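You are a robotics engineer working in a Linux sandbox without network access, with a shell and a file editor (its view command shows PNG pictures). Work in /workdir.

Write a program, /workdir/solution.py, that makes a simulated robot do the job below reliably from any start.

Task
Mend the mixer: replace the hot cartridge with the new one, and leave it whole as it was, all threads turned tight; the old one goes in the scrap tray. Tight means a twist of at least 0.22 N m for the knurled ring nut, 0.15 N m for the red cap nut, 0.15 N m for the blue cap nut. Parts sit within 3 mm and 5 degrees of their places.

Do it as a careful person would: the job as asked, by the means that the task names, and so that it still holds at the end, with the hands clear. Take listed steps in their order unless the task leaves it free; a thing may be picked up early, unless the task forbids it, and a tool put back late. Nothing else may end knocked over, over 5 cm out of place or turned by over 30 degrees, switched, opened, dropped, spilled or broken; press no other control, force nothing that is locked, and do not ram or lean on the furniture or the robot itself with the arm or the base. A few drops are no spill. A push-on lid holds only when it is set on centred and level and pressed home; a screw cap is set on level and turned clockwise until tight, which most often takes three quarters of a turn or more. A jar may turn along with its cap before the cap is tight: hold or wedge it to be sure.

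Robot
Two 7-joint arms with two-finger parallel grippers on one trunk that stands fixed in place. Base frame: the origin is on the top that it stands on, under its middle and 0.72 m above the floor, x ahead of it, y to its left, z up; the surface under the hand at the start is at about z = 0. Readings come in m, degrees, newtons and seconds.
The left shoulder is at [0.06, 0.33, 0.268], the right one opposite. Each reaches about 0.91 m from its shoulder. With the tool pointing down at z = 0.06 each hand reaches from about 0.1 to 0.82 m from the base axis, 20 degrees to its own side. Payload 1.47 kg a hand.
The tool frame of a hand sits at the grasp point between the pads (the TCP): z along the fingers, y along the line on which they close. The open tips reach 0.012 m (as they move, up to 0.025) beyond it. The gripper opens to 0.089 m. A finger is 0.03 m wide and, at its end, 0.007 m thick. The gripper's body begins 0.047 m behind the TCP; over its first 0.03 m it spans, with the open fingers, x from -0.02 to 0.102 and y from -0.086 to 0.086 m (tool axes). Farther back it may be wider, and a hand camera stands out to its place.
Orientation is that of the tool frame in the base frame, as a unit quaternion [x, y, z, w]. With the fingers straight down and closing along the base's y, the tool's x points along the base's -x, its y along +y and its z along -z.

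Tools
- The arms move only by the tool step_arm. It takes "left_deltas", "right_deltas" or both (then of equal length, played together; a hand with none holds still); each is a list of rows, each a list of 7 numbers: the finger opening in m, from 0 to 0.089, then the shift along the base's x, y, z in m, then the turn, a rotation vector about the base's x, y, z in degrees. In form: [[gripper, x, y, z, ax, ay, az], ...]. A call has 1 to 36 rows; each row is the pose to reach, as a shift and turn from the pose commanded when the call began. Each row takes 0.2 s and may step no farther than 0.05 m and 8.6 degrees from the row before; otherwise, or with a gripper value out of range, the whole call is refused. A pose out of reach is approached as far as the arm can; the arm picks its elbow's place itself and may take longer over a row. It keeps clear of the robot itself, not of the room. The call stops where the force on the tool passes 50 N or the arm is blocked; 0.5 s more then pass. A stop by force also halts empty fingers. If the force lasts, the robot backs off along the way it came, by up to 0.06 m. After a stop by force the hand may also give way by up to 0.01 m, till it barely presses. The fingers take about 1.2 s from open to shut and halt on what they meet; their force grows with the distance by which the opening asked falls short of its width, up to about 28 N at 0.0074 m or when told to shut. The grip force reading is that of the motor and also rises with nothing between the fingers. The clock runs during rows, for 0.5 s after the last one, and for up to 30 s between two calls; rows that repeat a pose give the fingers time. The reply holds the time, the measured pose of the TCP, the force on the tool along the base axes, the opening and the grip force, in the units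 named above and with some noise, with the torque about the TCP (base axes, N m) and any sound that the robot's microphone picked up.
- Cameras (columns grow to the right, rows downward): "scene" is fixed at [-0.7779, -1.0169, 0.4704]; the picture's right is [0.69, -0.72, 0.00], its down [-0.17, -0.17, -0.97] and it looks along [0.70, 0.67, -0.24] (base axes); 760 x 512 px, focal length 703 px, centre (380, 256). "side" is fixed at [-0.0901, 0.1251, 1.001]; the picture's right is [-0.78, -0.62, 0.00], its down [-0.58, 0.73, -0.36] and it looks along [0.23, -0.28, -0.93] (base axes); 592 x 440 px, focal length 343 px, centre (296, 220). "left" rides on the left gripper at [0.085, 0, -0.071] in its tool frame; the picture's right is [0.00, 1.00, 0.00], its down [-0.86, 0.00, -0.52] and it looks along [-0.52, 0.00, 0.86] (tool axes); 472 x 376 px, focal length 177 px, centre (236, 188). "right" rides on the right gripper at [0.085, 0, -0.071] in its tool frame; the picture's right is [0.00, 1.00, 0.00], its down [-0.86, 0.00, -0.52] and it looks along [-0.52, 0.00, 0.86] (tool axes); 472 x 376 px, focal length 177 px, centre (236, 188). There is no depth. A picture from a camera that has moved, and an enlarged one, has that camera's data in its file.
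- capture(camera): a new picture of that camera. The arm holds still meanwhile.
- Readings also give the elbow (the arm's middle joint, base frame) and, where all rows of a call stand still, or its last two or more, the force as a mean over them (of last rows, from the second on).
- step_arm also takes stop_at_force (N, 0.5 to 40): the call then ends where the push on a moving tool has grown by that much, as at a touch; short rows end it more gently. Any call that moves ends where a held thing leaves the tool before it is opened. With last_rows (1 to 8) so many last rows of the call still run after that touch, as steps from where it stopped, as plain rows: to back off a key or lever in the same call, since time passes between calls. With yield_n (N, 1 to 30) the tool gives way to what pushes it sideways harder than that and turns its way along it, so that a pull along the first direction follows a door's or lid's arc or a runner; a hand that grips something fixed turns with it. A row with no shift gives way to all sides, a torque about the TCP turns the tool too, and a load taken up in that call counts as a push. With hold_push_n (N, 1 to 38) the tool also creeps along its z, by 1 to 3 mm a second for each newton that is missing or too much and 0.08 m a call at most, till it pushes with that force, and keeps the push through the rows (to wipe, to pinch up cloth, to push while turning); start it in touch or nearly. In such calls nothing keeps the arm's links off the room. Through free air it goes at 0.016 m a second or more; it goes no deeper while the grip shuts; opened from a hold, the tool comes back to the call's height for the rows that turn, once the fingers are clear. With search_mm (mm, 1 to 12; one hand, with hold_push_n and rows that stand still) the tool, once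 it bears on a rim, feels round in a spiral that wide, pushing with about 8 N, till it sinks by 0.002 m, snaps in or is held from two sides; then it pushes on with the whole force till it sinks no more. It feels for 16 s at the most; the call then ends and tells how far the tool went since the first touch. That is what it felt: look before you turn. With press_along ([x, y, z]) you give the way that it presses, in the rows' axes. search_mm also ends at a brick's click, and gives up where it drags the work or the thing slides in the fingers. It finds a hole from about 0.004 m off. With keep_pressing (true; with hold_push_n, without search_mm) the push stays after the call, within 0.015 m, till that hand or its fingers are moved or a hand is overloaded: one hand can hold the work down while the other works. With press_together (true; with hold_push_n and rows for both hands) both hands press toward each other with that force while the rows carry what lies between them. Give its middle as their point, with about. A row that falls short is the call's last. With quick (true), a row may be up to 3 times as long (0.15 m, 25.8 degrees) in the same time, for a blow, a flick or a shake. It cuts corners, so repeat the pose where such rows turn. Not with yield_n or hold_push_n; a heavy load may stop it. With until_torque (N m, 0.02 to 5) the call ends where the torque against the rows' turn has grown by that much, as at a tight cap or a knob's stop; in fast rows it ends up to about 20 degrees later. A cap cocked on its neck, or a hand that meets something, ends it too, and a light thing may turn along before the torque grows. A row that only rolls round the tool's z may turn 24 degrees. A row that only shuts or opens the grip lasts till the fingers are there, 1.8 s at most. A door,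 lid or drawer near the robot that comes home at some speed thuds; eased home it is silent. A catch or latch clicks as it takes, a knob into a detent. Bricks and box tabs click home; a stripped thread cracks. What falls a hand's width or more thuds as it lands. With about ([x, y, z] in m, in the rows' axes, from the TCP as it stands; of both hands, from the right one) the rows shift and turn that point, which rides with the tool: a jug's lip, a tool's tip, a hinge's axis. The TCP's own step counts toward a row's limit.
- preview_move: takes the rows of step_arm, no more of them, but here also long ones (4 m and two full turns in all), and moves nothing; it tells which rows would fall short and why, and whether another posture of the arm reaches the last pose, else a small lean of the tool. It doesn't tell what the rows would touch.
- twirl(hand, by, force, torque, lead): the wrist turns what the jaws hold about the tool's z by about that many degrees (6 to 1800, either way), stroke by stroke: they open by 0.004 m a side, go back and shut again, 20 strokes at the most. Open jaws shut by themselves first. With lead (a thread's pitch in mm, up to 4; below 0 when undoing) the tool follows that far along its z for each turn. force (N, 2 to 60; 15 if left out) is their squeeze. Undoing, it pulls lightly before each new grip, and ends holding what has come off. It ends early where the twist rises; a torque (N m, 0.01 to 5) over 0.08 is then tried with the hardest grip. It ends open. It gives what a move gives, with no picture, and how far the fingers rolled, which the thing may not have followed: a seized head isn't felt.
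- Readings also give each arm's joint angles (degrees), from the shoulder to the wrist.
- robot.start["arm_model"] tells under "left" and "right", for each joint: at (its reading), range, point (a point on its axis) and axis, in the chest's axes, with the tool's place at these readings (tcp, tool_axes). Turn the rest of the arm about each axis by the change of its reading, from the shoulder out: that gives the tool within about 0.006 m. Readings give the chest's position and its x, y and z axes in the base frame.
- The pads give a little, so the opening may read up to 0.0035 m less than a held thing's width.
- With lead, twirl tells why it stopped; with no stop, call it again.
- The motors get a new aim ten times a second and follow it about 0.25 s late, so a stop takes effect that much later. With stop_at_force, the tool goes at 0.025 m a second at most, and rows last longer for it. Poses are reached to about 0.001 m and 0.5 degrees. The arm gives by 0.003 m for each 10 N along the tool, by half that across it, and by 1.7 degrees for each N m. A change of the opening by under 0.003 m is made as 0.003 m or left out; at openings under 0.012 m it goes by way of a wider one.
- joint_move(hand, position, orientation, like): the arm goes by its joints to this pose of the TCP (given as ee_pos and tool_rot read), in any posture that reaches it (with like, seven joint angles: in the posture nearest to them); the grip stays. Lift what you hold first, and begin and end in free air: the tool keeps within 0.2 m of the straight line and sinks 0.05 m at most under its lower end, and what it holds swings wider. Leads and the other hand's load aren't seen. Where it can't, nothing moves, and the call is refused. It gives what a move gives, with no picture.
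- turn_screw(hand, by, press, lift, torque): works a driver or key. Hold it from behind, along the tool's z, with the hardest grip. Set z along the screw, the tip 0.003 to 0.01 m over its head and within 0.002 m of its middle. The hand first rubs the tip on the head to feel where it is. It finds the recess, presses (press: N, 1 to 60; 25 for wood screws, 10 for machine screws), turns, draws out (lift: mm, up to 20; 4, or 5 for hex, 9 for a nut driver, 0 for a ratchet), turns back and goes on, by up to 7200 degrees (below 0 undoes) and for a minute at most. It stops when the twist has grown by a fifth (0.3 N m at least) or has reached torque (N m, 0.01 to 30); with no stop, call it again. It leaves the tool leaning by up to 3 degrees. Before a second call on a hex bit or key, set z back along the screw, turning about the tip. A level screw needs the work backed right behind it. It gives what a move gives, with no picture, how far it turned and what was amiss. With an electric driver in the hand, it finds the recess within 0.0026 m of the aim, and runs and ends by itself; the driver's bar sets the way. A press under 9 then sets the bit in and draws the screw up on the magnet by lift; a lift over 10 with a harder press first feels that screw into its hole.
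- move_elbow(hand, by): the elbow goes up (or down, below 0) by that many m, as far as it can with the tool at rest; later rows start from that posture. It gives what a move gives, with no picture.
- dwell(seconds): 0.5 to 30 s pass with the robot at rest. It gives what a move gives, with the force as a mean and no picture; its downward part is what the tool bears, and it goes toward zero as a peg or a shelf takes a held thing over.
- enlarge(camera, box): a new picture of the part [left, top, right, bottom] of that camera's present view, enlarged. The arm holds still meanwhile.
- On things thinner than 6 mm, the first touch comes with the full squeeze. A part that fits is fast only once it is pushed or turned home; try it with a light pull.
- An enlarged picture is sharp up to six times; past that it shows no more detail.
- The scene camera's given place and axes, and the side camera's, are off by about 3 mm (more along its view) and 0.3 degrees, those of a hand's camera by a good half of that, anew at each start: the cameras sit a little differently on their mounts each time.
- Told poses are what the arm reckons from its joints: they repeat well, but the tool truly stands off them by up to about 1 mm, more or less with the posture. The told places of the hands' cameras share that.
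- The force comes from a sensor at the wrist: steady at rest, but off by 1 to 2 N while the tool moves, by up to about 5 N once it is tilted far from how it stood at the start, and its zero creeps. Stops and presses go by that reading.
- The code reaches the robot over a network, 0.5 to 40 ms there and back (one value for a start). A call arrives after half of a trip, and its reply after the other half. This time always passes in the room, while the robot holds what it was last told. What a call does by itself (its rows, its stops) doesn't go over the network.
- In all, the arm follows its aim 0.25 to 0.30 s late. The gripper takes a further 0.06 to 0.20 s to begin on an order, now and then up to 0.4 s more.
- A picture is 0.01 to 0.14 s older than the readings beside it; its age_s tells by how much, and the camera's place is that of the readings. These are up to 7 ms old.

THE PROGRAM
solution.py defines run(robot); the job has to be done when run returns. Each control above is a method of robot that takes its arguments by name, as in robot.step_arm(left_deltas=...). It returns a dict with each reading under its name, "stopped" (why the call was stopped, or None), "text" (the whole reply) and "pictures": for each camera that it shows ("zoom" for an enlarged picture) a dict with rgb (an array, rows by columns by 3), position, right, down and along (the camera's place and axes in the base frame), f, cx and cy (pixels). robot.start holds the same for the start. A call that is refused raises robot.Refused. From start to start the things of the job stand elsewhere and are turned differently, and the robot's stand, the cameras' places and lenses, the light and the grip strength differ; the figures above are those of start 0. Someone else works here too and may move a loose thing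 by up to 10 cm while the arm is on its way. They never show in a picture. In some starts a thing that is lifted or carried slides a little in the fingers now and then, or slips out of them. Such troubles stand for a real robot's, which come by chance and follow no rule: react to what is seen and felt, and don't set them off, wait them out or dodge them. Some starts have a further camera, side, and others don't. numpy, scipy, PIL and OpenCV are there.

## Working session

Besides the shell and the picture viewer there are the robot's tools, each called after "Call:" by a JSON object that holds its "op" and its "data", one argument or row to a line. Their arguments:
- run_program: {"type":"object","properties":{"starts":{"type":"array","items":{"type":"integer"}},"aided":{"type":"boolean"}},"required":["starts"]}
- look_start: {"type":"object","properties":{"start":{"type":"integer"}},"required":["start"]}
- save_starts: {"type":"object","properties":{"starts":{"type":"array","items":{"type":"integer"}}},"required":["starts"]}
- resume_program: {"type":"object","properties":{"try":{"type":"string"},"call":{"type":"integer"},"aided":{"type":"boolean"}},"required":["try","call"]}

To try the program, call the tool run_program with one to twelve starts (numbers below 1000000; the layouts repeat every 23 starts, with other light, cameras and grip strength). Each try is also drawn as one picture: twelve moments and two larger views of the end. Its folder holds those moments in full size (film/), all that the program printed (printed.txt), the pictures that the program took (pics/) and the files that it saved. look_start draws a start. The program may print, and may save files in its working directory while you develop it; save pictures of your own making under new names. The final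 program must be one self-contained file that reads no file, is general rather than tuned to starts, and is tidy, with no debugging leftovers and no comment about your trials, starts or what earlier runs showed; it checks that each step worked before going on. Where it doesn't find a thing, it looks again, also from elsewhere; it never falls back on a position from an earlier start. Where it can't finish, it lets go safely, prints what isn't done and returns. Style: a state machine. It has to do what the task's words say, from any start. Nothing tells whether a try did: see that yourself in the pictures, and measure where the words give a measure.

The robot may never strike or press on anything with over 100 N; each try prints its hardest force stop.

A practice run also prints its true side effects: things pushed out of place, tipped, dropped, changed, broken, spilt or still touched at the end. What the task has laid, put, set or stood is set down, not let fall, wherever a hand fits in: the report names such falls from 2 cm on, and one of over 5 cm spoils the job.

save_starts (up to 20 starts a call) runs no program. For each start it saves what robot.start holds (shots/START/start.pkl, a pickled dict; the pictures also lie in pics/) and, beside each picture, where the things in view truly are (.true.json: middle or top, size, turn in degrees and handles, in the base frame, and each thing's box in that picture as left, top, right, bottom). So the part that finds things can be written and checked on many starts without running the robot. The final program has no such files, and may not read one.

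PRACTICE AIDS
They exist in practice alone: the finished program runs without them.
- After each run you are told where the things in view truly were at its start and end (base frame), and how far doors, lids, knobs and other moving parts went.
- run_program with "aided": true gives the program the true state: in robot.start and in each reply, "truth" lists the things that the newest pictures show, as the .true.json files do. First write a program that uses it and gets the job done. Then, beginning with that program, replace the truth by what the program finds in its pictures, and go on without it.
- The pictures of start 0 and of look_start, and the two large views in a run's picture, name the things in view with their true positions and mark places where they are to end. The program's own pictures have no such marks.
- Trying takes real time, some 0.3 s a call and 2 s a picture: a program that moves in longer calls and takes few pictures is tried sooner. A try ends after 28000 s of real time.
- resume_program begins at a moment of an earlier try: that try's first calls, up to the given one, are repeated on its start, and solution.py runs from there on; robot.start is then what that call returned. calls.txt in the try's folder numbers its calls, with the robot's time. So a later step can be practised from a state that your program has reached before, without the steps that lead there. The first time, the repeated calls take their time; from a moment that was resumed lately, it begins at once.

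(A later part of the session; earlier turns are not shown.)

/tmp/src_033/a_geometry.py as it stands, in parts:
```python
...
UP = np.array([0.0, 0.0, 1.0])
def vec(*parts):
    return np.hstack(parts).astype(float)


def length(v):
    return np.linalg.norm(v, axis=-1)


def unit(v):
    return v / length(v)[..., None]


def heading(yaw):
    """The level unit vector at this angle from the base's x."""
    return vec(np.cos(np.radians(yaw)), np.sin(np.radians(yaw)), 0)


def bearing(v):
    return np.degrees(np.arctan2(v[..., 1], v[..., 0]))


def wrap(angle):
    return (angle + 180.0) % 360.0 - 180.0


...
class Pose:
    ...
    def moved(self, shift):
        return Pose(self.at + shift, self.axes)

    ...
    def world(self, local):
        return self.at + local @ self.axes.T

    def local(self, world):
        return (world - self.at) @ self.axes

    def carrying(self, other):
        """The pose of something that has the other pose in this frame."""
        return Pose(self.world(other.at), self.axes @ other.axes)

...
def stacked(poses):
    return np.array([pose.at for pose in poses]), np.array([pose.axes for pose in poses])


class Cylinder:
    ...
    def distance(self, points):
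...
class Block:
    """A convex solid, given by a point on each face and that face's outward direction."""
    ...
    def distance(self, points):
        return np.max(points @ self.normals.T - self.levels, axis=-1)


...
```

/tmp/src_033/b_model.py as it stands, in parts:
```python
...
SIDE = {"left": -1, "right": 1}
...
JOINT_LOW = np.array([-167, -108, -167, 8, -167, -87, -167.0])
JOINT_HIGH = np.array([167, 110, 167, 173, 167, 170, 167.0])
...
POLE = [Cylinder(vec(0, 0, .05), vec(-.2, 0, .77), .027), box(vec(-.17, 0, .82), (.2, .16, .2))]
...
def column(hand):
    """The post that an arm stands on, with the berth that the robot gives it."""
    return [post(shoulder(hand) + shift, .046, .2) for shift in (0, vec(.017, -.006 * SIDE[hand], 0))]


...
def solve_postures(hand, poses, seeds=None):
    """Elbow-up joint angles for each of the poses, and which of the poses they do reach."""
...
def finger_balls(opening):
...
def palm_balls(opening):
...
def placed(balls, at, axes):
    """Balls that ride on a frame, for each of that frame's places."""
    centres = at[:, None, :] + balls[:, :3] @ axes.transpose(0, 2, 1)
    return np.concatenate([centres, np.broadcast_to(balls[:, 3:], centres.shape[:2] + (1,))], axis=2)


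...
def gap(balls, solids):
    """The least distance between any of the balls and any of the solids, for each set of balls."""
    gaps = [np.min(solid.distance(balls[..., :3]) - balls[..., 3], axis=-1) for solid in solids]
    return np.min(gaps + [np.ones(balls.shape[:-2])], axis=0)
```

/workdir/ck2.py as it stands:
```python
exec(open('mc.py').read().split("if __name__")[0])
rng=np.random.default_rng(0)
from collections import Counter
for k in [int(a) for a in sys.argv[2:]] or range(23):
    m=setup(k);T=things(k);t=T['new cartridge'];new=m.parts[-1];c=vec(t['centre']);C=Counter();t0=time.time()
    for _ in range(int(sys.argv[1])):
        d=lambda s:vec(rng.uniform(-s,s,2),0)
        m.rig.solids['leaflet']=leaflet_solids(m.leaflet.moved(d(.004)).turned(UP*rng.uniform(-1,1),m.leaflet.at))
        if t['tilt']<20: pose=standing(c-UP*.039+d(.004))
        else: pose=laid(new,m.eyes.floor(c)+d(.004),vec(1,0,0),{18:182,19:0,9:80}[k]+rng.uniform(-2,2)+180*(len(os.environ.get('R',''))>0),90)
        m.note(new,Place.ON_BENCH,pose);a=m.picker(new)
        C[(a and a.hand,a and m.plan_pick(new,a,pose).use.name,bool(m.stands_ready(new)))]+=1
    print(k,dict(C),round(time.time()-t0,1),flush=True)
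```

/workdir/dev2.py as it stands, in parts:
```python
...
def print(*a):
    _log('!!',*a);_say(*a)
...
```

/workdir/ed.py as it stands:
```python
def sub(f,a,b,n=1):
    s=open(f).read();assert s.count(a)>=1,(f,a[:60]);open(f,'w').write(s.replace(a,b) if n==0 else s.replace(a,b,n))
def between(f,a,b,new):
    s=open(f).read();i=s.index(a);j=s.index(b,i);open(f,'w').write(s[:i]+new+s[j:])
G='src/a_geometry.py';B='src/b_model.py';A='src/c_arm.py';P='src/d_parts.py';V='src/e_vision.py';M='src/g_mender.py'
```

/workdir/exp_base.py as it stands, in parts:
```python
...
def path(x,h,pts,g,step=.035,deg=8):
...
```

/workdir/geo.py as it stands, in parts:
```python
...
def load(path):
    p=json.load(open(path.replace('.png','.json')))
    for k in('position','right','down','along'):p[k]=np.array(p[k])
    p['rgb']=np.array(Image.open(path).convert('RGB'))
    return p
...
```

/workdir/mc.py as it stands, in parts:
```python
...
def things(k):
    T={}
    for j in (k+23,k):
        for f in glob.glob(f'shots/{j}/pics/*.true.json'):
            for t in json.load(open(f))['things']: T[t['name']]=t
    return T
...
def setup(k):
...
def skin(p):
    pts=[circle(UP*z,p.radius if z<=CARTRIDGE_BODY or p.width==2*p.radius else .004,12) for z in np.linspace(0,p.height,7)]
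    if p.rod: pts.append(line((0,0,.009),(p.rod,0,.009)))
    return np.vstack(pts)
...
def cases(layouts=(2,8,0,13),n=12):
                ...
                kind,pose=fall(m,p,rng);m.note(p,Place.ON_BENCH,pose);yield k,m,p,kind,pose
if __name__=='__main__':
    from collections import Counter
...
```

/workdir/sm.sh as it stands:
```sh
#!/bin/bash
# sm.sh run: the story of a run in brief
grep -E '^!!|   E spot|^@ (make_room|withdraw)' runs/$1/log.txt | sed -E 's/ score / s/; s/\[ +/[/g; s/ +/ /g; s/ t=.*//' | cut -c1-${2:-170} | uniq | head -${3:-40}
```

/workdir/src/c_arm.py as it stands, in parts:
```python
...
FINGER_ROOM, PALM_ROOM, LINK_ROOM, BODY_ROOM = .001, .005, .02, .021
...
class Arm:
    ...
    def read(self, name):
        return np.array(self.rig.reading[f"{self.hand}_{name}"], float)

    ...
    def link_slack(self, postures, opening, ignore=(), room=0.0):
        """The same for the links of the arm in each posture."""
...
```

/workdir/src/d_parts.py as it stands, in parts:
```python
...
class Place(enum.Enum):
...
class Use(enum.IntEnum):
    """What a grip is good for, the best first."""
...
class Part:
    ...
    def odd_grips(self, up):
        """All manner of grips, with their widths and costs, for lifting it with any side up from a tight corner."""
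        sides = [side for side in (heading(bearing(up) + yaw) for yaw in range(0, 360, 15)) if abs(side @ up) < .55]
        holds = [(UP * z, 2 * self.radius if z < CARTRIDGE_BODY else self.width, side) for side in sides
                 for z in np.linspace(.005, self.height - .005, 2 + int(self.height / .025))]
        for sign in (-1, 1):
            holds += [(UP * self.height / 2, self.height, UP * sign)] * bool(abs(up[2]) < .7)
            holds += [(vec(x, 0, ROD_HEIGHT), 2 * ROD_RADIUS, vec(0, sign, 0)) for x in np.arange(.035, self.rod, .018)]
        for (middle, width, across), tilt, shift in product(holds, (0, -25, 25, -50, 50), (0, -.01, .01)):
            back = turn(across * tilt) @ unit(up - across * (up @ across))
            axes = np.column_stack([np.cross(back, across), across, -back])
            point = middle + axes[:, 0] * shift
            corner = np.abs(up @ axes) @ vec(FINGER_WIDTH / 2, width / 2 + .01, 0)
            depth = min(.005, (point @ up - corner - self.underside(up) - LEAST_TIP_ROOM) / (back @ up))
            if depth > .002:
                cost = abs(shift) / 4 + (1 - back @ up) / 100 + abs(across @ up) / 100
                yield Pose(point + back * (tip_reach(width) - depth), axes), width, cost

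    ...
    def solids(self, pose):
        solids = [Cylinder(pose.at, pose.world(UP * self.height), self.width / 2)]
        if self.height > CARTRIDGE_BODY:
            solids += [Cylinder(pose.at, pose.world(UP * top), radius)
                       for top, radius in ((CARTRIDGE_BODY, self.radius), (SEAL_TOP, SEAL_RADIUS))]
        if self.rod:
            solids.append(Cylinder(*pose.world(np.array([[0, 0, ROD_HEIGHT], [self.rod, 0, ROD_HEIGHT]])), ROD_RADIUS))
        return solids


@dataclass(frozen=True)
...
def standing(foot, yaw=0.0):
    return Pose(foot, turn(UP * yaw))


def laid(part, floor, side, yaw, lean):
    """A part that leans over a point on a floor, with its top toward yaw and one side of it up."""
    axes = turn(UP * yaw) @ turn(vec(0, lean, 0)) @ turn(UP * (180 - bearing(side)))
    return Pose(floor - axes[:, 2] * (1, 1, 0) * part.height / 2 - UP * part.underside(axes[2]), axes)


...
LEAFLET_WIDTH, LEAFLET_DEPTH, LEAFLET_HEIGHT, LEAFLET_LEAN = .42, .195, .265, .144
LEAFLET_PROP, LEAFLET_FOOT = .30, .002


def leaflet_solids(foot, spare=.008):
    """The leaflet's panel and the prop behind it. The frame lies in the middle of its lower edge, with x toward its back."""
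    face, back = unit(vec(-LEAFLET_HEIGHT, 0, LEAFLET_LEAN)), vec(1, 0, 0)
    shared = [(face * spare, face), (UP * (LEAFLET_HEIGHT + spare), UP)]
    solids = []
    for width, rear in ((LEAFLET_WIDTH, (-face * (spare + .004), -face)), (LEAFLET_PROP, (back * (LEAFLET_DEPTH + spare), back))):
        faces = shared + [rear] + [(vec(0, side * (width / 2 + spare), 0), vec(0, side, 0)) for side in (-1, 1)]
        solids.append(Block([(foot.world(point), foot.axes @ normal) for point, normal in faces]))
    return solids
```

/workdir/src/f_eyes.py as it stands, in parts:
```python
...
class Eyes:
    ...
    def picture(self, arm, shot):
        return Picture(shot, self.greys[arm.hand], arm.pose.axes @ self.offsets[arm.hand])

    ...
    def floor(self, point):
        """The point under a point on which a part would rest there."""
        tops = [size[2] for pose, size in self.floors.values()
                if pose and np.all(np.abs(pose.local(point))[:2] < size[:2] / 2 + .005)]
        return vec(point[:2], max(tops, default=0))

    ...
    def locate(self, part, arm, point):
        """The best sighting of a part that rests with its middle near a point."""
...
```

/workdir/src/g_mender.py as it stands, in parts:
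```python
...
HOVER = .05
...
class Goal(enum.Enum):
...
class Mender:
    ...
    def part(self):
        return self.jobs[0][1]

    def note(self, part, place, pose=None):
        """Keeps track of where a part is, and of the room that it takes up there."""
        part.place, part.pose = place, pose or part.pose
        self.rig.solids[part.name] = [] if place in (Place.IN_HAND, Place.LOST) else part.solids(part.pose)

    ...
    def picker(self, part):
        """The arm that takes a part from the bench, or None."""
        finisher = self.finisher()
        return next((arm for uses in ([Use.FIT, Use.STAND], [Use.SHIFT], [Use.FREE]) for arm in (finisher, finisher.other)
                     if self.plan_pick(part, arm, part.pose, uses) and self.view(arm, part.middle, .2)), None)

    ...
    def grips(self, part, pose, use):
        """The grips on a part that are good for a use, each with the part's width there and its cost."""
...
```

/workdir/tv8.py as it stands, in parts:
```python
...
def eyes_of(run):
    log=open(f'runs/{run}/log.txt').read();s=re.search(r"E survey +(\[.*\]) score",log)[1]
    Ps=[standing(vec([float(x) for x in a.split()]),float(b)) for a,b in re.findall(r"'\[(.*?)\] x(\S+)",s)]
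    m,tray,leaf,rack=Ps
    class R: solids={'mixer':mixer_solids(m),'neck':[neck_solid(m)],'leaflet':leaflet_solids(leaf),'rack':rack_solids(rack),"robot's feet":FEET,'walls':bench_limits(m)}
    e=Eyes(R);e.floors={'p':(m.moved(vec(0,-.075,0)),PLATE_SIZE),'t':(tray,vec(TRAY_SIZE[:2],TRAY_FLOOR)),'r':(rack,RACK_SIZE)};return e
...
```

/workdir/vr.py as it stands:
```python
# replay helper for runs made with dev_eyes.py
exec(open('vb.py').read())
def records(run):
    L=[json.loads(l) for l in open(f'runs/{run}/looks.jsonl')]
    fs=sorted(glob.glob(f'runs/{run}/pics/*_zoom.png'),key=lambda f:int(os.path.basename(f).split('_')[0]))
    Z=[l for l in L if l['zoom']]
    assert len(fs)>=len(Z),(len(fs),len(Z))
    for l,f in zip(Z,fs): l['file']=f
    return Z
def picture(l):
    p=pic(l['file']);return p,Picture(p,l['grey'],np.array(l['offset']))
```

```bash
cd /workdir && sed -i 's/19:0,9:80/19:180,9:80/' ck2.py && python ck2.py 20 19; cat > ck3.py <<'E'
exec(open('mc.py').read().split("if __name__")[0])
k=int(sys.argv[1]);m=setup(k);T=things(k);t=T['new cartridge'];new=m.parts[-1];c=vec(t['centre'])
pose=laid(new,m.eyes.floor(c),vec(1,0,0),{18:182,19:180,9:80}[k],90);m.note(new,Place.ON_BENCH,pose)
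print(m.leaflet.at,bearing(m.leaflet.axes[:,0]))
def why(arm,P,opening):
    out={}
    at,axes=stacked([P]);f,p=placed(finger_balls(opening),at,axes),placed(palm_balls(opening),at,axes)
    for n,S in m.rig.solids.items():
        if n!=new.name and S: out['f:'+n]=gap(f,S)[0]-FINGER_ROOM;out['p:'+n]=gap(p,S)[0]-PALM_ROOM
    out['body']=gap(np.hstack([f,p]),POLE+column('left')+column('right'))[0]-BODY_ROOM
    q,ok=solve_postures(arm.hand,[P]);out['reach']=min((np.minimum(q-JOINT_LOW,JOINT_HIGH-q).min()-1)/1000,1) if ok[0] else -1
    out['link']=arm.link_slack(q,opening)[0]
    return out,q[0]
for hand in SIDE:
  arm=m.rig.arms[hand]
  for use in (Use.STAND,Use.SHIFT,Use.FREE):
    R=[]
    for g,w,cost in m.grips(new,pose,use):
        P=pose.carrying(g);gape=w+.008 if use is Use.FREE else new.gape
        for back in (UP*HOVER,P.axes[:,2]*-HOVER):
            o=[why(arm,P.moved(s),gape) for s in (0*back,back)]
            L=sorted([(v,n+'@%d'%i) for i,(oo,_) in enumerate(o) for n,v in oo.items() if n!='f:table'])
            R.append((L[0][0],[(n,round(v*1000,1)) for v,n in L[:3]],P.at,P.axes[:,2].round(2),P.axes[:,0].round(1),w,o[0][1].round()))
    R.sort(key=lambda r:-r[0]);print(hand,use.name,len(R))
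    for r in R[:3]: print('   ',*r[1:])
E
python ck3.py 18 | sed 's/np.float64//g'
```

```text
19 {('left', 'SHIFT', False): 20} 5.3
[0.293 0.287 0.   ] -13.000000000000002
left STAND 8
    [('reach@0', -1000), ('reach@1', -1000), ('body@0', (-75.9))] [0.133 0.377 0.032] [ 0.71  0.02 -0.71] [0.7 0.  0.7] 0.008 [-167. -108.  108.  173.  107.  151. -167.]
    [('reach@0', -1000), ('reach@1', -1000), ('body@1', (-76.9))] [0.133 0.377 0.032] [ 0.71  0.02 -0.71] [0.7 0.  0.7] 0.008 [-167. -108.  108.  173.  107.  151. -167.]
    [('reach@0', -1000), ('reach@1', -1000), ('body@0', (-75.9))] [0.133 0.377 0.032] [ 0.71  0.02 -0.71] [-0.7 -0.  -0.7] 0.008 [-167. -108.  108.  173.  105.  151.   11.]
left SHIFT 64
    [('p:leaflet@0', (-0.1)), ('reach@0', (1.2)), ('reach@1', (3.4))] [0.196 0.379 0.033] [-0.45 -0.02 -0.89] [ 0.9  0.  -0.5] 0.02 [-13. -16.   0. 171.  -6.  52.  -6.]
    [('p:leaflet@0', (-0.1)), ('reach@0', (1.2)), ('p:leaflet@1', (2.0))] [0.196 0.379 0.033] [-0.45 -0.02 -0.89] [ 0.9  0.  -0.5] 0.02 [-13. -16.   0. 171.  -6.  52.  -6.]
    [('reach@0', (-1.0)), ('reach@1', (-1.0)), ('f:rack@0', (7.8))] [0.194 0.379 0.032] [-0.31 -0.01 -0.95] [ 1.   0.  -0.3] 0.02 [ 42. -64. -77. 173. -63.  81.  33.]
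left FREE 288
    [('reach@0', (-1.0)), ('reach@1', (-1.0)), ('f:rack@0', (1.4))] [0.205 0.379 0.032] [-0.42 -0.01 -0.91] [-0.9 -0.   0.4] 0.02 [-33. -17.  23. 171.   3.  50. 167.]
    [('reach@0', (-1.0)), ('reach@1', (-1.0)), ('f:rack@0', (1.4))] [0.205 0.379 0.032] [-0.42 -0.01 -0.91] [-0.9 -0.   0.4] 0.02 [-33. -17.  23. 171.   3.  50. 167.]
    [('reach@0', (-1.0)), ('reach@1', (-1.0)), ('body@0', (9.5))] [0.171 0.378 0.032] [-0.42 -0.01 -0.91] [ 0.9  0.  -0.4] 0.008 [ 40. -49. -72. 173. -52.  74.  27.]
right STAND 8
    [('link@0', (-77.7)), ('body@0', (-75.9)), ('body@1', (-75.9))] [0.133 0.377 0.032] [ 0.71  0.02 -0.71] [-0.7 -0.  -0.7] 0.008 [ 97.  72.  -1.  45. -46.  75. -68.]
    [('link@0', (-77.7)), ('body@1', (-76.9)), ('body@0', (-75.9))] [0.133 0.377 0.032] [ 0.71  0.02 -0.71] [-0.7 -0.  -0.7] 0.008 [ 97.  72.  -1.  45. -46.  75. -68.]
    [('link@0', (-77.7)), ('body@0', (-75.9)), ('body@1', (-75.9))] [0.133 0.377 0.032] [ 0.71  0.02 -0.71] [0.7 0.  0.7] 0.008 [ 97.  72.  -1.  45. -46.  75. 112.]
right SHIFT 64
    [('body@0', (-4.8)), ('body@1', (-4.8)), ('link@0', (-1.4))] [0.192 0.379 0.029] [ 0. -0. -1.] [1. 0. 0.] 0.02 [79. 72. -0. 36.  0. 72. 77.]
    [('body@0', (-4.8)), ('body@1', (-4.8)), ('link@0', (-1.4))] [0.192 0.379 0.029] [ 0. -0. -1.] [1. 0. 0.] 0.02 [79. 72. -0. 36.  0. 72. 77.]
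    [('body@0', (-39.7)), ('body@1', (-39.7)), ('link@0', (-1.4))] [0.192 0.379 0.029] [ 0. -0. -1.] [-1. -0.  0.] 0.02 [  79.   72.   -0.   36.   -0.   72. -103.]
right FREE 288
    [('f:rack@0', (-1.0)), ('body@0', (4.4)), ('body@1', (4.4))] [0.206 0.373 0.032] [-0.01  0.26 -0.97] [ 1.  0. -0.] 0.02 [77. 53.  0. 75.  6. 38. 71.]
    [('f:rack@0', (-1.0)), ('body@0', (4.4)), ('body@1', (4.5))] [0.206 0.373 0.032] [-0.01  0.26 -0.97] [ 1.  0. -0.] 0.02 [77. 53.  0. 75.  6. 38. 71.]
    [('body@0', (-1.0)), ('body@1', (-1.0)), ('f:rack@0', (0.6))] [0.196 0.379 0.03 ] [-0.  0. -1.] [1. 0. 0.] 0.02 [79. 73.  0. 34.  0. 73. 77.]
```

```bash
cd /workdir && cat > t10.py <<'E'
exec(open('mc.py').read().split("if __name__")[0])
import re
E=[]
for r in sorted(glob.glob('runs/03[1-6]_*')):
    s=int(r.split('start')[1]);L=things(s%23)['leaflet'];y=L['yaw']+90;T=standing(vec(L['centre'][:2],0)-heading(y)*.0985,y)
    for l in open(r+'/log.txt'):
        if 'E survey' in l:
            g=re.findall(r"'\[([^\]]*)\] x(\S+)",l)
            if len(g)<3: continue
            p=np.array(g[2][0].split(),float);E.append((*(T.local(p)[:2]*1000),wrap(float(g[2][1])-y)));break
E=np.array(E);print(len(E),E.mean(0),E.std(0),E.min(0),E.max(0))
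E
python t10.py; time python mc.py
```

```text
55 [ 0.795  0.2   -0.105] [1.502 1.96  0.413] [-2.65  -5.957 -1.   ] [4.05  3.191 0.8  ]
{('red cap nut', np.str_('up')): '3/15', ('red cap nut', np.str_('down')): '3/18', ('red cap nut', np.str_('lie')): '4/15', ('lever', 'up'): '4/48', ('shroud', np.str_('lie')): '1/15', ('shroud', np.str_('up')): '0/11', ('shroud', np.str_('down')): '1/22', ('ring nut', np.str_('down')): '0/14', ('ring nut', np.str_('lie')): '1/15', ('ring nut', np.str_('up')): '1/19', ('new cartridge', 'lie'): '13/96'} 31 288 116.77158641815186
real	1m57.368s
user	1m41.599s
sys	0m1.027s
```

```bash
cd /workdir && python - <<'E'
from ed import *
between(P,'LEAFLET_PROP, LEAFLET_FOOT','zzzz' if 0 else '    return solids\n\n' if 0 else 'def leaflet_solids','''LEAFLET_PROP, LEAFLET_FOOT, LEAFLET_SPARE = .30, .002, .004


''')
s=open(P).read();i=s.index('def leaflet_solids')
s=s[:i]+'''def leaflet_solids(foot):
    """The leaflet's panel and its prop. The frame lies in the middle of its lower edge, with x toward its back."""
    face, back = unit(vec(-LEAFLET_HEIGHT, 0, LEAFLET_LEAN)), vec(1, 0, 0)
    solids = []
    for width, rear in ((LEAFLET_WIDTH, (face * -.004, -face)), (LEAFLET_PROP, (back * LEAFLET_DEPTH, back))):
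        faces = [(np.zeros(3), face), (UP * LEAFLET_HEIGHT, UP), rear]
        faces += [(vec(0, side * width / 2, 0), vec(0, side, 0)) for side in (-1, 1)]
        solids.append(Block([(foot.world(point + way * LEAFLET_SPARE), foot.axes @ way) for point, way in faces]))
    return solids


'''
open(P,'w').write(s)
E
python ck2.py 20 18; (time python mc.py v) 2>&1 | sed 's/np.str_//g'
```

```text
18 {('left', 'SHIFT', False): 18, ('right', 'FREE', False): 1, (None, None, False): 1} 7.9
{('red cap nut', ('up')): '6/18', ('red cap nut', ('down')): '5/21', ('red cap nut', ('lie')): '4/9', ('lever', 'up'): '4/48', ('shroud', ('lie')): '1/16', ('shroud', ('up')): '1/13', ('shroud', ('down')): '1/19', ('ring nut', ('down')): '1/15', ('ring nut', ('lie')): '1/14', ('ring nut', ('up')): '0/19', ('new cartridge', 'lie'): '15/96'} 39 288 122.36404156684875
2 red cap nut down [ 0.188 -0.04   0.008] 0
2 red cap nut down [ 0.152 -0.048  0.008] 0
2 red cap nut up [0.079 0.156 0.008] 0
2 lever up [ 0.135 -0.108  0.009] -20
2 lever up [ 0.151 -0.092  0.009] 50
2 shroud down [0.263 0.205 0.018] 0
2 new cartridge lie [ 0.19  -0.054  0.01 ] -120
2 new cartridge lie [ 0.15  -0.013  0.01 ] 30
2 new cartridge lie [0.065 0.194 0.01 ] 120
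2 new cartridge lie [ 0.017 -0.103  0.018] 60
2 new cartridge lie [ 0.175 -0.03   0.01 ] 105
8 red cap nut up [ 0.082 -0.135  0.008] 0
8 red cap nut lie [ 0.171 -0.02   0.012] 135
8 red cap nut lie [ 0.186 -0.086  0.012] 75
8 lever up [0.089 0.198 0.009] 70
8 shroud lie [0.044 0.121 0.031] 30
8 new cartridge lie [ 0.152 -0.116  0.01 ] 90
8 new cartridge lie [0.136 0.008 0.01 ] 135
8 new cartridge lie [ 0.186 -0.044  0.01 ] 120
8 new cartridge lie [0.107 0.022 0.01 ] 150
8 new cartridge lie [ 0.192 -0.047  0.01 ] -165
0 red cap nut up [ 0.151 -0.068  0.008] 0
0 red cap nut down [ 0.07  -0.187  0.008] 0
0 red cap nut down [ 0.175 -0.085  0.008] 0
0 red cap nut up [ 0.204 -0.341  0.012] 0
0 red cap nut lie [ 0.081 -0.201  0.012] 15
0 shroud up [0.036 0.037 0.026] 0
0 ring nut down [ 0.071 -0.241  0.013] 0
0 ring nut lie [-0.018 -0.264  0.019] 30
0 new cartridge lie [-0.029 -0.252  0.01 ] -30
0 new cartridge lie [-0.015 -0.254  0.01 ] -15
13 red cap nut up [0.07  0.167 0.008] 0
13 red cap nut lie [ 0.03  -0.15   0.012] 75
13 red cap nut up [ 0.164 -0.122  0.008] 0
13 red cap nut down [ 0.144 -0.101  0.008] 0
13 lever up [ 0.096 -0.017  0.009] 160
13 new cartridge lie [0.136 0.24  0.01 ] -15
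13 new cartridge lie [ 0.083 -0.044  0.01 ] 105
13 new cartridge lie [ 0.026 -0.411  0.01 ] 180

real	2m2.938s
user	1m48.194s
sys	0m0.865s
```

```bash
cd /workdir && for r in runs/029_* runs/03[0-5]_*; do n=$(grep -c slipped $r/printed.txt); d=$(grep -c DROP $r/log.txt); m=$(grep -c 'is mended' $r/printed.txt); if [ $n -gt 0 ] || [ $m = 0 ]; then echo "${r#runs/} slips=$n drops=$d ok=$m $(grep slipped $r/printed.txt | sed -E 's/: the / /; s/ slipped.*//' | tr '\n' ';') $( [ $m = 0 ] && grep -v -E 'Not done|^left|^right|^chest|^time' $r/printed.txt | tail -1 | cut -c1-80)"; fi; done
```

```text
029_start50 slips=1 drops=0 ok=0 FIT ring nut; PICK_UP: neither hand gets at the ring nut
030_start52 slips=3 drops=3 ok=0 PICK_UP new cartridge;SET_DOWN lever;PICK_UP ring nut; MAKE_ROOM: neither hand gets at the lever
030_start53 slips=1 drops=1 ok=0 SET_DOWN new cartridge; MAKE_ROOM: neither hand gets at the new cartridge
030_start54 slips=2 drops=2 ok=0 LIFT_OFF ring nut;PICK_UP new cartridge; MAKE_ROOM: neither hand gets at the new cartridge
030_start56 slips=2 drops=2 ok=0 SET_DOWN ring nut;FIT lever; MAKE_ROOM: neither hand gets at the lever
030_start57 slips=3 drops=2 ok=0 LIFT_OFF shroud;SET_DOWN ring nut;FIT new cartridge; LIFT_OFF: the fingers did not close on the new cartridge
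030_start58 slips=1 drops=1 ok=0 FIT shroud; LIFT_OFF: the fingers did not close on the shroud
030_start59 slips=6 drops=5 ok=0 SET_DOWN red cap nut;LIFT_OFF lever;LIFT_OFF lever;SET_DOWN ring nut;FIT ring nut;FIT shroud; PICK_UP: the shroud has moved
030_start60 slips=1 drops=1 ok=0 LIFT_OFF lever; LIFT_OFF: the fingers did not close on the lever
030_start61 slips=11 drops=10 ok=0 SET_DOWN new cartridge;SET_DOWN new cartridge;SET_DOWN new cartridge;PICK_UP new cartridge;LIFT_OFF red cap nut;SET_DOWN lever;SET_DOWN ring nut;SCRAP old cartridge;PICK_UP old cartridge;FIT new cartridge;PICK_UP new cartridge; PICK_UP: the ring nut is not where it was
030_start62 slips=1 drops=1 ok=0 LIFT_OFF red cap nut; LIFT_OFF: the fingers did not close on the red cap nut
030_start63 slips=4 drops=4 ok=0 SET_DOWN shroud;SET_DOWN ring nut;LIFT_OFF old cartridge;FIT ring nut; MAKE_ROOM: neither hand gets at the ring nut
030_start69 slips=5 drops=5 ok=0 SET_DOWN new cartridge;SET_DOWN new cartridge;SET_DOWN lever;SET_DOWN shroud;SCRAP old cartridge; MAKE_ROOM: neither hand gets at the old cartridge
031_start73 slips=0 drops=0 ok=0  PICK_UP: the camera does not get there
031_start74 slips=2 drops=0 ok=0 LIFT_OFF lever;FIT shroud; PICK_UP: the shroud has moved
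031_start78 slips=1 drops=0 ok=1 PICK_UP new cartridge; 
031_start84 slips=3 drops=0 ok=0 SET_DOWN lever;PICK_UP new cartridge;PICK_UP new cartridge; MAKE_ROOM: neither hand gets at the red cap nut
032_start100 slips=2 drops=2 ok=1 SET_DOWN red cap nut;LIFT_OFF old cartridge; 
032_start101 slips=1 drops=1 ok=1 LIFT_OFF old cartridge; 
032_start102 slips=3 drops=3 ok=1 SET_DOWN red cap nut;LIFT_OFF ring nut;SCRAP old cartridge; 
032_start103 slips=8 drops=7 ok=1 PICK_UP new cartridge;PICK_UP ring nut;FIT lever;PICK_UP lever;PICK_UP lever;FIT red cap nut;PICK_UP red cap nut;SET_DOWN red cap nut; 
032_start105 slips=9 drops=0 ok=0 LIFT_OFF red cap nut;LIFT_OFF red cap nut;LIFT_OFF red cap nut;LIFT_OFF red cap nut;LIFT_OFF red cap nut;LIFT_OFF red cap nut;LIFT_OFF red cap nut;LIFT_OFF red cap nut;LIFT_OFF red cap nut; LIFT_OFF: the red cap nut slipped from the fingers
032_start107 slips=6 drops=6 ok=0 LIFT_OFF red cap nut;SET_DOWN lever;LIFT_OFF old cartridge;FIT red cap nut;FIT red cap nut;SET_DOWN red cap nut; MAKE_ROOM: neither hand gets at the red cap nut
032_start110 slips=11 drops=7 ok=0 LIFT_OFF shroud;SET_DOWN shroud;SET_DOWN ring nut;FIT ring nut;FIT ring nut;PICK_UP ring nut;SET_DOWN ring nut;SET_DOWN ring nut;SET_DOWN ring nut;SET_DOWN ring nut;FIT ring nut; FIT: the ring nut slipped from the fingers
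032_start111 slips=2 drops=2 ok=1 SET_DOWN new cartridge;SET_DOWN shroud; 
032_start115 slips=9 drops=7 ok=0 SET_DOWN new cartridge;PICK_UP new cartridge;PICK_UP new cartridge;SET_DOWN shroud;FIT ring nut;SET_DOWN ring nut;FIT ring nut;PICK_UP ring nut;SET_DOWN ring nut; SET_DOWN: the ring nut slipped from the fingers
032_start93 slips=2 drops=1 ok=1 LIFT_OFF ring nut;FIT lever; 
032_start97 slips=5 drops=5 ok=1 LIFT_OFF lever;LIFT_OFF shroud;FIT new cartridge;SET_DOWN new cartridge;FIT shroud; 
033_start117 slips=2 drops=0 ok=1 PICK_UP new cartridge;FIT red cap nut; 
034_start128 slips=1 drops=0 ok=1 PICK_UP ring nut; 
034_start129 slips=4 drops=0 ok=1 SET_DOWN lever;FIT new cartridge;PICK_UP lever;PICK_UP lever; 
034_start138 slips=1 drops=0 ok=0 SET_DOWN ring nut; TIGHTEN: the ring nut does not come tight
035_start138 slips=1 drops=0 ok=1 LIFT_OFF shroud; 
```

```bash
cd /workdir && cat > mc3.py <<'E'
"""fixed falls: which are out of reach? mc3.py make | run [v] """
exec(open('mc.py').read().split("if __name__")[0])
def prepare(m,i):
    for j,o in enumerate(m.parts):
        m.rig.solids[o.name]=o.solids(o.home) if (j>i and j<5) else [];o.place=Place.ON_VALVE
    m.jobs=[(Goal.FITTED,m.parts[i])];return m.parts[i]
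if __name__=='__main__':
  if sys.argv[1]=='make':
    bad=[(k,m.parts.index(p),str(kind),pose.at,pose.axes) for k,m,p,kind,pose in cases() if not m.picker(p)]
    pickle.dump(bad,open('/tmp/bad.pkl','wb'));print(len(bad))
  else:
    MS={};n=0;t=time.time()
    for c,(k,i,kind,at,axes) in enumerate(pickle.load(open('/tmp/bad.pkl','rb'))):
        m=MS[k]=MS.get(k) or setup(k);p=prepare(m,i);pose=Pose(at,axes);m.note(p,Place.ON_BENCH,pose);t0=time.time();a=m.picker(p);n+=not a
        X=pose.world(skin(p));near=sorted((round(min(s.distance(X).min() for s in ss)*1000),nm) for nm,ss in {**m.rig.solids,'column':column('left')+column('right')}.items() if ss and nm not in(p.name,'table'))[:2]
        if not a and 'v' in sys.argv: print(c,k,p.name,kind,p.middle-m.mid,round(bearing(pose.axes[:,0 if p.rod else 2])),near,round(time.time()-t0))
    print('unreachable',n,round(time.time()-t))
E
python mc3.py make; python - <<'E'
from ed import *
sub(P,"for z in np.linspace(.005, self.height - .005, 2 + int(self.height / .025))]","for z in np.linspace(.005, self.height - .005, 2 + int(self.height / .012))]")
sub(P,"product(holds, (0, -25, 25, -50, 50), (0, -.01, .01))","product(holds, range(-60, 61, 12), (0, -.011, .011))")
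E
python mc3.py run v
```

```text
39
0 2 red cap nut down [ 0.188 -0.04   0.008] 0 [(4, 'mixer'), (12, 'leaflet')] 4
1 2 red cap nut down [ 0.152 -0.048  0.008] 0 [(2, 'mixer'), (44, 'leaflet')] 4
2 2 red cap nut up [0.079 0.156 0.008] 0 [(6, 'mixer'), (12, "robot's feet")] 6
3 2 lever up [ 0.135 -0.108  0.009] -20 [(0, 'mixer'), (28, 'leaflet')] 3
4 2 lever up [ 0.151 -0.092  0.009] 50 [(0, 'mixer'), (27, 'leaflet')] 2
5 2 shroud down [0.263 0.205 0.018] 0 [(1, 'leaflet'), (48, 'rack')] 10
6 2 new cartridge lie [ 0.19  -0.054  0.01 ] -120 [(0, 'leaflet'), (3, 'mixer')] 1
8 2 new cartridge lie [0.065 0.194 0.01 ] 120 [(0, 'column'), (0, "robot's feet")] 3
9 2 new cartridge lie [ 0.017 -0.103  0.018] 60 [(0, 'mixer'), (5, "robot's feet")] 3
10 2 new cartridge lie [ 0.175 -0.03   0.01 ] 105 [(0, 'mixer'), (21, 'leaflet')] 3
11 8 red cap nut up [ 0.082 -0.135  0.008] 0 [(0, 'mixer'), (71, "robot's feet")] 4
12 8 red cap nut lie [ 0.171 -0.02   0.012] 135 [(0, 'mixer'), (45, 'leaflet')] 1
13 8 red cap nut lie [ 0.186 -0.086  0.012] 75 [(1, 'mixer'), (29, 'leaflet')] 1
15 8 shroud lie [0.044 0.121 0.031] 30 [(0, 'mixer'), (0, "robot's feet")] 4
16 8 new cartridge lie [ 0.152 -0.116  0.01 ] 90 [(0, 'mixer'), (59, 'leaflet')] 1
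17 8 new cartridge lie [0.136 0.008 0.01 ] 135 [(0, 'mixer'), (56, 'leaflet')] 3
18 8 new cartridge lie [ 0.186 -0.044  0.01 ] 120 [(8, 'mixer'), (16, 'leaflet')] 3
19 8 new cartridge lie [0.107 0.022 0.01 ] 150 [(-1, 'mixer'), (65, 'neck')] 3
20 8 new cartridge lie [ 0.192 -0.047  0.01 ] -165 [(0, 'leaflet'), (3, 'mixer')] 0
21 0 red cap nut up [ 0.151 -0.068  0.008] 0 [(2, 'mixer'), (37, 'leaflet')] 4
22 0 red cap nut down [ 0.07  -0.187  0.008] 0 [(-1, "robot's feet"), (0, 'column')] 5
23 0 red cap nut down [ 0.175 -0.085  0.008] 0 [(1, 'mixer'), (15, 'leaflet')] 4
24 0 red cap nut up [ 0.204 -0.341  0.012] 0 [(0, 'tray'), (186, 'leaflet')] 4
25 0 red cap nut lie [ 0.081 -0.201  0.012] 15 [(12, 'column'), (12, "robot's feet")] 1
26 0 shroud up [0.036 0.037 0.026] 0 [(-1, 'mixer'), (11, 'ring nut')] 10
28 0 ring nut lie [-0.018 -0.264  0.019] 30 [(0, "robot's feet"), (16, 'column')] 4
29 0 new cartridge lie [-0.029 -0.252  0.01 ] -30 [(1, "robot's feet"), (19, 'column')] 4
30 0 new cartridge lie [-0.015 -0.254  0.01 ] -15 [(0, "robot's feet"), (18, 'column')] 3
31 13 red cap nut up [0.07  0.167 0.008] 0 [(0, "robot's feet"), (3, 'column')] 5
32 13 red cap nut lie [ 0.03  -0.15   0.012] 75 [(0, 'mixer'), (29, "robot's feet")] 1
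33 13 red cap nut up [ 0.164 -0.122  0.008] 0 [(1, 'mixer'), (58, 'leaflet')] 4
34 13 red cap nut down [ 0.144 -0.101  0.008] 0 [(2, 'mixer'), (76, 'leaflet')] 4
35 13 lever up [ 0.096 -0.017  0.009] 160 [(0, 'mixer'), (69, 'neck')] 6
38 13 new cartridge lie [ 0.026 -0.411  0.01 ] 180 [(1, "robot's feet"), (19, 'column')] 3
unreachable 34 143
```

```bash
cd /workdir && python ck2.py 60 18; ./sm.sh 036_start142 200 30
```

```text
18 {('left', 'SHIFT', False): 56, ('right', 'FREE', False): 1, ('left', 'FREE', False): 3} 24.0
 E spot new cartridge [0.3855 0.4033 0. ] x0.0 z[0. 0. 1.] s0.70 TRUE [0.382, 0.403, 0.039] yaw -113.0 tilt 0 err [3.5 0.3 0. ]
 E spot new cartridge None s0.00 TRUE [0.382, 0.403, 0.039] yaw -113.0 tilt 0 err [-313.6 -178. -9. ]
!! DROP shroud at [0.0888 0.032 0.1267] stride 0.04
!! SET_DOWN: the shroud slipped from the fingers
 E spot shroud [-0.0965 -0.0486 0.023 ] x-118.3 z[-0.01 1. 0. ] s0.43 TRUE [0.065, 0.075, 0.062] yaw -90.0 tilt 0 err [-161.7 -105.6 -39. ]
 E spot shroud [0.118 0.0702 0.031 ] x110.2 z[-0.01 1. 0. ] s0.50 TRUE [0.065, 0.075, 0.062] yaw -90.0 tilt 0 err [52.8 13.2 -31. ]
 E spot shroud [0.1083 0.0187 0.031 ] x-140.3 z[-0.01 1. -0. ] s0.47 TRUE [0.065, 0.075, 0.062] yaw -90.0 tilt 0 err [43.1 -38.3 -31. ]
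 E spot shroud [-0.0967 -0.1571 0.023 ] x129.1 z[1. -0. -0.] s0.63 TRUE [0.065, 0.075, 0.062] yaw -90.0 tilt 0 err [-143.7 -232.1 -39. ]
!! DROP ring nut at [0.0696 0.2182 0.1282] stride 0.008
!! LIFT_OFF: the ring nut slipped from the fingers
!! PICK_UP: the new cartridge slipped from the fingers
 E spot new cartridge [0.335 0.4063 0.01 ] x89.3 z[0.47 -0.88 0. ] s0.63 TRUE [0.352, 0.37, 0.01] yaw -153.0 tilt 90 err [1.4 1.9 0. ]
!! SET_DOWN: the new cartridge slipped from the fingers
 E spot new cartridge [0.3642 0.4803 0.01 ] x45.4 z[-0.27 -0.96 0. ] s0.62 TRUE [0.354, 0.442, 0.01] yaw 164.0 tilt 90 err [-0.4 0.8 0. ]
!! DROP new cartridge at [0.3084 0.3783 0.094 ] stride 0.01
!! PICK_UP: the new cartridge slipped from the fingers
 E spot new cartridge [0.3171 0.3781 0. ] x0.0 z[0. 0. 1.] s0.73 TRUE [0.317, 0.379, 0.039] yaw -11.0 tilt 0 err [0.1 -0.9 0. ]
 E spot lever [0.2007 0.3203 0. ] x-145.9 z[0. 0. 1.] s0.76 TRUE [0.182, 0.308, 0.009] yaw -56.0 tilt 0 err [0.5 -0.1 0. ]
!! PICK_UP: the shroud is not to be seen
 E spot shroud [-0.2227 -0.1968 0.023 ] x61.1 z[-0. -1. 0.] s0.41 TRUE [0.065, 0.075, 0.062] yaw -90.0 tilt 0 err [-287.7 -289.8 -39. ]
 E spot shroud [0.0378 0.0031 0.023 ] x18.3 z[1. -0.02 0. ] s0.46 TRUE [0.065, 0.075, 0.062] yaw -90.0 tilt 0 err [-9.2 -72.3 -39. ]
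 E spot shroud [-0.1262 -0.1896 0.023 ] x129.1 z[1. -0. -0.] s0.42 TRUE [0.065, 0.075, 0.062] yaw -90.0 tilt 0 err [-173.2 -264.6 -39. ]
 E spot shroud [-0.1009 -0.2728 0.023 ] x22.7 z[1. 0.06 0. ] s0.41 TRUE [0.065, 0.075, 0.062] yaw -90.0 tilt 0 err [-147.9 -346.8 -39. ]
!! PICK_UP: the shroud is not to be seen
 E spot shroud [0.1036 0.0098 0.031 ] x-118.9 z[0. 1. 0.] s0.52 TRUE [0.065, 0.075, 0.062] yaw -90.0 tilt 0 err [38.6 -47.2 -31. ]
 E spot shroud [0.3139 -0.0899 0.023 ] x105.8 z[0.07 1. 0. ] s0.49 TRUE [0.305, -0.07, 0.023] yaw 173.0 tilt 90 err [10.1 -1.9 0. ]
 E spot shroud [0.0224 0.0891 0.031 ] x61.7 z[0.01 -1. 0. ] s0.52 TRUE [0.065, 0.075, 0.062] yaw -90.0 tilt 0 err [-42.4 -3.9 -31. ]
 E spot shroud [-0.0892 0.0003 0.023 ] x129.1 z[1. -0. -0.] s0.48 TRUE [0.065, 0.075, 0.062] yaw -90.0 tilt 0 err [-136.2 -74.7 -39. ]
!! PICK_UP: the fingers did not close on the shroud
!! PICK_UP: the shroud is not to be seen
```

```bash
cd /workdir && cat t2.py tv8.py vb.py; cat tv6.py | head -30; cat tv7.py
```

```text
exec(open('vr.py').read())
run=sys.argv[1];Z=[l for l in records(run) if l['tag']==sys.argv[2]][int(sys.argv[3]):int(sys.argv[4])]
ims=[]
for l in Z:
    im=cv2.imread(l['file']);im=cv2.resize(im,(330,int(330*im.shape[0]/im.shape[1])));cv2.putText(im,str(l['n']),(4,16),0,.55,(0,0,255),2);ims.append(im)
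while len(ims)%4: ims.append(ims[0]*0)
ims=[cv2.resize(i,(330,263)) for i in ims]
cv2.imwrite('/tmp/m.png',np.vstack([np.hstack(ims[k:k+4]) for k in range(0,len(ims),4)]))
# replays locate pictures of unaided runs: tv8.py run from to
exec(open('vr.py').read());exec(open('src/f_eyes.py').read())
import re
def eyes_of(run):
    log=open(f'runs/{run}/log.txt').read();s=re.search(r"E survey +(\[.*\]) score",log)[1]
    Ps=[standing(vec([float(x) for x in a.split()]),float(b)) for a,b in re.findall(r"'\[(.*?)\] x(\S+)",s)]
    m,tray,leaf,rack=Ps
    class R: solids={'mixer':mixer_solids(m),'neck':[neck_solid(m)],'leaflet':leaflet_solids(leaf),'rack':rack_solids(rack),"robot's feet":FEET,'walls':bench_limits(m)}
    e=Eyes(R);e.floors={'p':(m.moved(vec(0,-.075,0)),PLATE_SIZE),'t':(tray,vec(TRAY_SIZE[:2],TRAY_FLOOR)),'r':(rack,RACK_SIZE)};return e
if __name__=='__main__':
  run=sys.argv[1];e=eyes_of(run)
  for l in records(run):
    if not l['tag'].startswith('locate') or not int(sys.argv[2])<=l['n']<=int(sys.argv[3]): continue
    part=PARTS[l['tag'][7:]];p,P=picture(l);e.close_up=lambda *a:P
    d=np.array(p['along'])+np.array(p['right'])*(236-p['cx'])/p['f']+np.array(p['down'])*(188-p['cy'])/p['f'];c=P.eye+d*(part.height/2-P.eye[2])/d[2]
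    s=e.locate(part,None,c)
    if s.score>.33: print(l['n'],part.name,'%.2f'%s.score,s.pose.at.round(3),s.pose.axes[:,2].round(1),round(bearing(s.pose.axes[:,0])))
import glob,json,sys,os,time,cv2,numpy as np
np.set_printoptions(precision=3,suppress=True,linewidth=200)
for f in sorted(glob.glob('src/[a-d]_*.py'))+['eyes_true.py']: exec(compile(open(f).read(),f,'exec'))
from data import *;from mont import montage
PARTS={p.name:p for p in make_parts()}
def cold_of(run):
    for l in looks(run):
        for t in l['truth']:
            if t['name']=='blue cap nut': return vec(t['centre'])
def proj(p,X):
    d=X-np.array(p['position']);z=d@np.array(p['along'])
    return np.stack([p['cx']+p['f']*(d@np.array(p['right']))/z,p['cy']+p['f']*(d@np.array(p['down']))/z],-1)
def true_pose(l,name,cold):
    t=pick_truth(l['truth'],PARTS[name],cold);return t and pose_from_truth(t,PARTS[name])
def unrolled(p,pose,half=.03,lo=-.01,hi=.09,res=.0002):
    # image resampled on the plane through the part's axis that faces the camera
    ax=pose.axes[:,2];side=unit(np.cross(ax,np.array(p['position'])-pose.at))
    s,z=np.meshgrid(np.arange(-half,half,res),np.arange(hi,lo,-res))
    uv=proj(p,pose.at+s[...,None]*side+z[...,None]*ax).astype(np.float32)-.5
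    return cv2.remap(p['rgb'],uv[...,0],uv[...,1],cv2.INTER_CUBIC)
exec(compile(open('src/e_vision.py').read(),'e_vision','exec'))
def grey_of(p): return np.median(p['rgb'][345:372,150:320].reshape(-1,3),0)
def draw(p,P,shape,pose,k=2):
    im=cv2.resize(np.clip(p['rgb']*1.4,0,255).astype(np.uint8),None,fx=k,fy=k,interpolation=cv2.INTER_CUBIC) if isinstance(p,dict) else p
    m=shape(pose.local(P.eye),pose.axes[2])
    for a,b in (P.project(pose.world(m.strokes))+.5)*k-.5: cv2.line(im,tuple(np.int32(a*8).tolist()),tuple(np.int32(b*8).tolist()),(0,255,0),1,cv2.LINE_AA,3)
    for c,q in m.patches.items():
        for a in (P.project(pose.world(q))+.5)*k: cv2.circle(im,tuple(np.int32(a).tolist()),1,(0,255,255),-1)
    return im
def greys(r): return {l['cam']:grey_of(pic(l['full'])) for l in looks(r) if l['tag']=='survey' and l['cam']!='scene'}
# replays every locate picture
exec(open('vr.py').read());exec(open('src/f_eyes.py').read())
class R: solids={}
import re
want=sys.argv[1:] 
for run in sorted(os.path.basename(r) for r in glob.glob('runs/029_*')+glob.glob('runs/030_*')):
    if want and not any(w in run for w in want): continue
    log=open(f'runs/{run}/log.txt').read();Z=records(run)
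    cold=next(t['centre'] for l in Z for t in l['truth'] if t['name']=='blue cap nut');m=standing(vec(cold[0],cold[1]+.15,0))
    T={t['name']:t for l in Z[:12] for t in l['truth']};tray=standing(vec(.235,cold[1]-.225,0))
    R.solids=dict(mixer=mixer_solids(m),neck=[neck_solid(m)],leaflet=[],rack=rack_solids(tray.moved(vec(0,.6,0))));R.solids["robot's feet"]=FEET
    e=Eyes(R);e.floors={'p':(m.moved(vec(0,-.075,0)),PLATE_SIZE),'t':(tray,vec(TRAY_SIZE[:2],TRAY_FLOOR)),'r':(tray.moved(vec(0,.6,0)),RACK_SIZE)}
    last=None
    for l in Z:
        if not l['tag'].startswith('locate'): continue
        part=PARTS[l['tag'][7:]];p,P=picture(l);e.close_up=lambda *a:P
        d=np.array(p['along'])+np.array(p['right'])*(236-p['cx'])/p['f']+np.array(p['down'])*(188-p['cy'])/p['f'];c=P.eye+d*(part.height/2-P.eye[2])/d[2]
        ts=[t for t in l['truth'] if t['name']==NAMES[part.name] and t['centre'][2]<.06 and length((c-t['centre'])[:2])<.05]
        key=(part.name,tuple((c*50).round()),round(unit(P.eye-c)[2],1))
        if key==last: continue
        last=key;part.pose=standing(c);s=e.locate(part,None,c)
        ref=s.pose and s.pose.world(vec(.022 if part.rod else 0,0,part.height/2))
        err=ts and s.pose and round(1000*length(ref-ts[0]['centre']),1);tilt=s.pose and round(np.degrees(np.arccos(np.clip(s.pose.axes[2,2],-1,1))))
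        print(run[-2:],l['n'],part.name.replace(' ','_'),'slant %.0f dist %.2f score %.2f'%(np.degrees(np.arccos(unit(P.eye-c)[2])),length(P.eye-c),s.score),'tilt',tilt,'true',ts[0]['tilt'] if ts else None,'err',err or 0,flush=True)
import collections,sys
R=[l.split() for l in open(sys.argv[1])]
old={tuple(r[:3]):r for r in (l.split() for l in open(sys.argv[2]))} if len(sys.argv)>2 else {}
ok=collections.defaultdict(list)
def good(r):
    sc=float(r[8]);tilt=r[10];tr=r[12];err=float(r[14])
    if tr=='None': return ('FP',tilt) if sc>.42 else None
    return tilt!='None' and abs(float(tilt)-float(tr))<35 and err<5 and sc>.42
for r in R:
    g=good(r);o=old.get(tuple(r[:3]))
    if g is True:
        tr=float(r[12]);ok[r[2],'up' if tr<20 else 'inv' if tr>160 else 'side'].append(float(r[8]))
    if o and good(o)!=g: print(good(o),'->',g,*r,'| was',o[8])
for k,v in sorted(ok.items()): print(k,len(v),min(v),sorted(v)[len(v)//2])
```

```bash
cd /workdir && cat > sh1.py <<'E'
# gathers locate pictures of chrome parts with what was found there
exec(open('tv8.py').read().split("if __name__")[0])
out=[]
for run in sorted(os.path.basename(r) for r in glob.glob('runs/029_*')+glob.glob('runs/03[0-9]_*')):
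    try: Z=records(run);e=eyes_of(run)
    except Exception as x: print(run,'skip',str(x)[:50]);continue
    last=None
    for l in Z:
        if l['tag']!='locate shroud' or not l['truth']: continue
        p=json.load(open(l['file'][:-3]+'json'));p=p.get('camera',p) if 'position' not in p else p
        eye=vec(p['position']);d=np.array(p['along'])+np.array(p['right'])*(236-p['cx'])/p['f']+np.array(p['down'])*(188-p['cy'])/p['f'];c=eye+d*(.018-eye[2])/d[2]
        ts=[t for t in l['truth'] if t['name']=='chrome shroud' and t['centre'][2]<.055 and length((c-t['centre'])[:2])<.04]
        key=(tuple((c*50).round()),tuple((eye*20).round()))
        if key==last: continue
        last=key;out.append((run,l['n'],l['file'],l['grey'],l['offset'],c,ts[0] if ts else None))
import pickle;pickle.dump(out,open('/tmp/sh.pkl','wb'))
from collections import Counter
print(Counter((o[-1] and ('up' if o[-1]['tilt']<20 else 'inv' if o[-1]['tilt']>160 else 'lie')) for o in out))
print([(o[0],o[1],o[-1]['tilt']) for o in out if o[-1] and 20<o[-1]['tilt']<160])
E
python sh1.py
```

```text
029_start51 skip not enough values to unpack (expected 4, got 3)
Counter({None: 686, 'up': 67, 'lie': 18, 'inv': 3})
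[('032_start111', 447, 90), ('032_start111', 483, 90), ('032_start97', 444, 90), ('032_start97', 452, 90), ('032_start97', 468, 90), ('034_start116', 382, 90), ('034_start116', 403, 90), ('034_start128', 409, 90), ('034_start128', 431, 90), ('034_start129', 502, 90), ('034_start129', 522, 90), ('034_start130', 322, 90), ('036_start142', 547, 90), ('036_start142', 625, 90), ('036_start142', 629, 90), ('036_start143', 583, 135), ('036_start143', 647, 135), ('036_start152', 385, 90)]
```

```bash
cd /workdir && cat > sh2.py <<'E'
# scores the gathered pictures with the present sources
exec(open('tv8.py').read().split("if __name__")[0])
import pickle
from multiprocessing import Pool
D=pickle.load(open('/tmp/sh.pkl','rb'));EY={}
def one(o):
    run,n,f,grey,off,c,t=o;e=EY[run]=EY.get(run) or eyes_of(run);part=PARTS['shroud'];part.pose=standing(c)
    p,P=picture(dict(file=f,grey=grey,offset=off));e.close_up=lambda *a:P;s=e.locate(part,None,c)
    return s.score,s.pose.at,s.pose.axes
if __name__=='__main__':
    cv2.setNumThreads(1)
    keep=range(len(D))
    if len(sys.argv)>2: old=pickle.load(open(sys.argv[2],'rb'));keep=[i for i in old if D[i][-1] or old[i][0]>.33]
    with Pool(2) as pool: R=dict(zip(keep,pool.map(one,[D[i] for i in keep],8)))
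    pickle.dump(R,open(sys.argv[1],'wb'))
    import collections;S=collections.defaultdict(list)
    for i,(s,at,axes) in R.items():
        t=D[i][-1];mid=at+axes[:,2]*.018;k=lambda z:'up' if z>.7 else 'inv' if z<-.7 else 'lie'
        if t: tk=k(np.cos(np.radians(t['tilt'])));S[('true',tk,'ok' if length(mid-t['centre'])<.006 and k(axes[2,2])==tk else 'WRONG')].append(round(float(s),2))
        elif s>.36: S['phantom',k(axes[2,2])].append(round(float(s),2))
    for k,v in sorted(S.items()): print(k,len(v),sorted(v,reverse=k[0]=='phantom')[:22])
E
time python sh2.py /tmp/sh_a.pkl
```

```text
('phantom', 'lie') 423 [0.75, 0.7, 0.69, 0.69, 0.67, 0.65, 0.64, 0.64, 0.64, 0.63, 0.63, 0.63, 0.62, 0.61, 0.61, 0.61, 0.61, 0.61, 0.61, 0.61, 0.61, 0.61]
('phantom', 'up') 1 [0.45]
('true', 'inv', 'WRONG') 2 [0.41, 0.44]
('true', 'inv', 'ok') 3 [0.7, 0.72, 0.75]
('true', 'lie', 'WRONG') 1 [0.5]
('true', 'lie', 'ok') 15 [0.36, 0.5, 0.58, 0.61, 0.61, 0.62, 0.65, 0.68, 0.7, 0.7, 0.71, 0.72, 0.72, 0.75, 0.76]
('true', 'up', 'ok') 67 [0.53, 0.61, 0.62, 0.62, 0.62, 0.63, 0.65, 0.65, 0.67, 0.67, 0.67, 0.67, 0.68, 0.68, 0.68, 0.68, 0.68, 0.69, 0.7, 0.7, 0.71, 0.71]
real	2m53.190s
user	4m2.568s
sys	0m3.098s
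```

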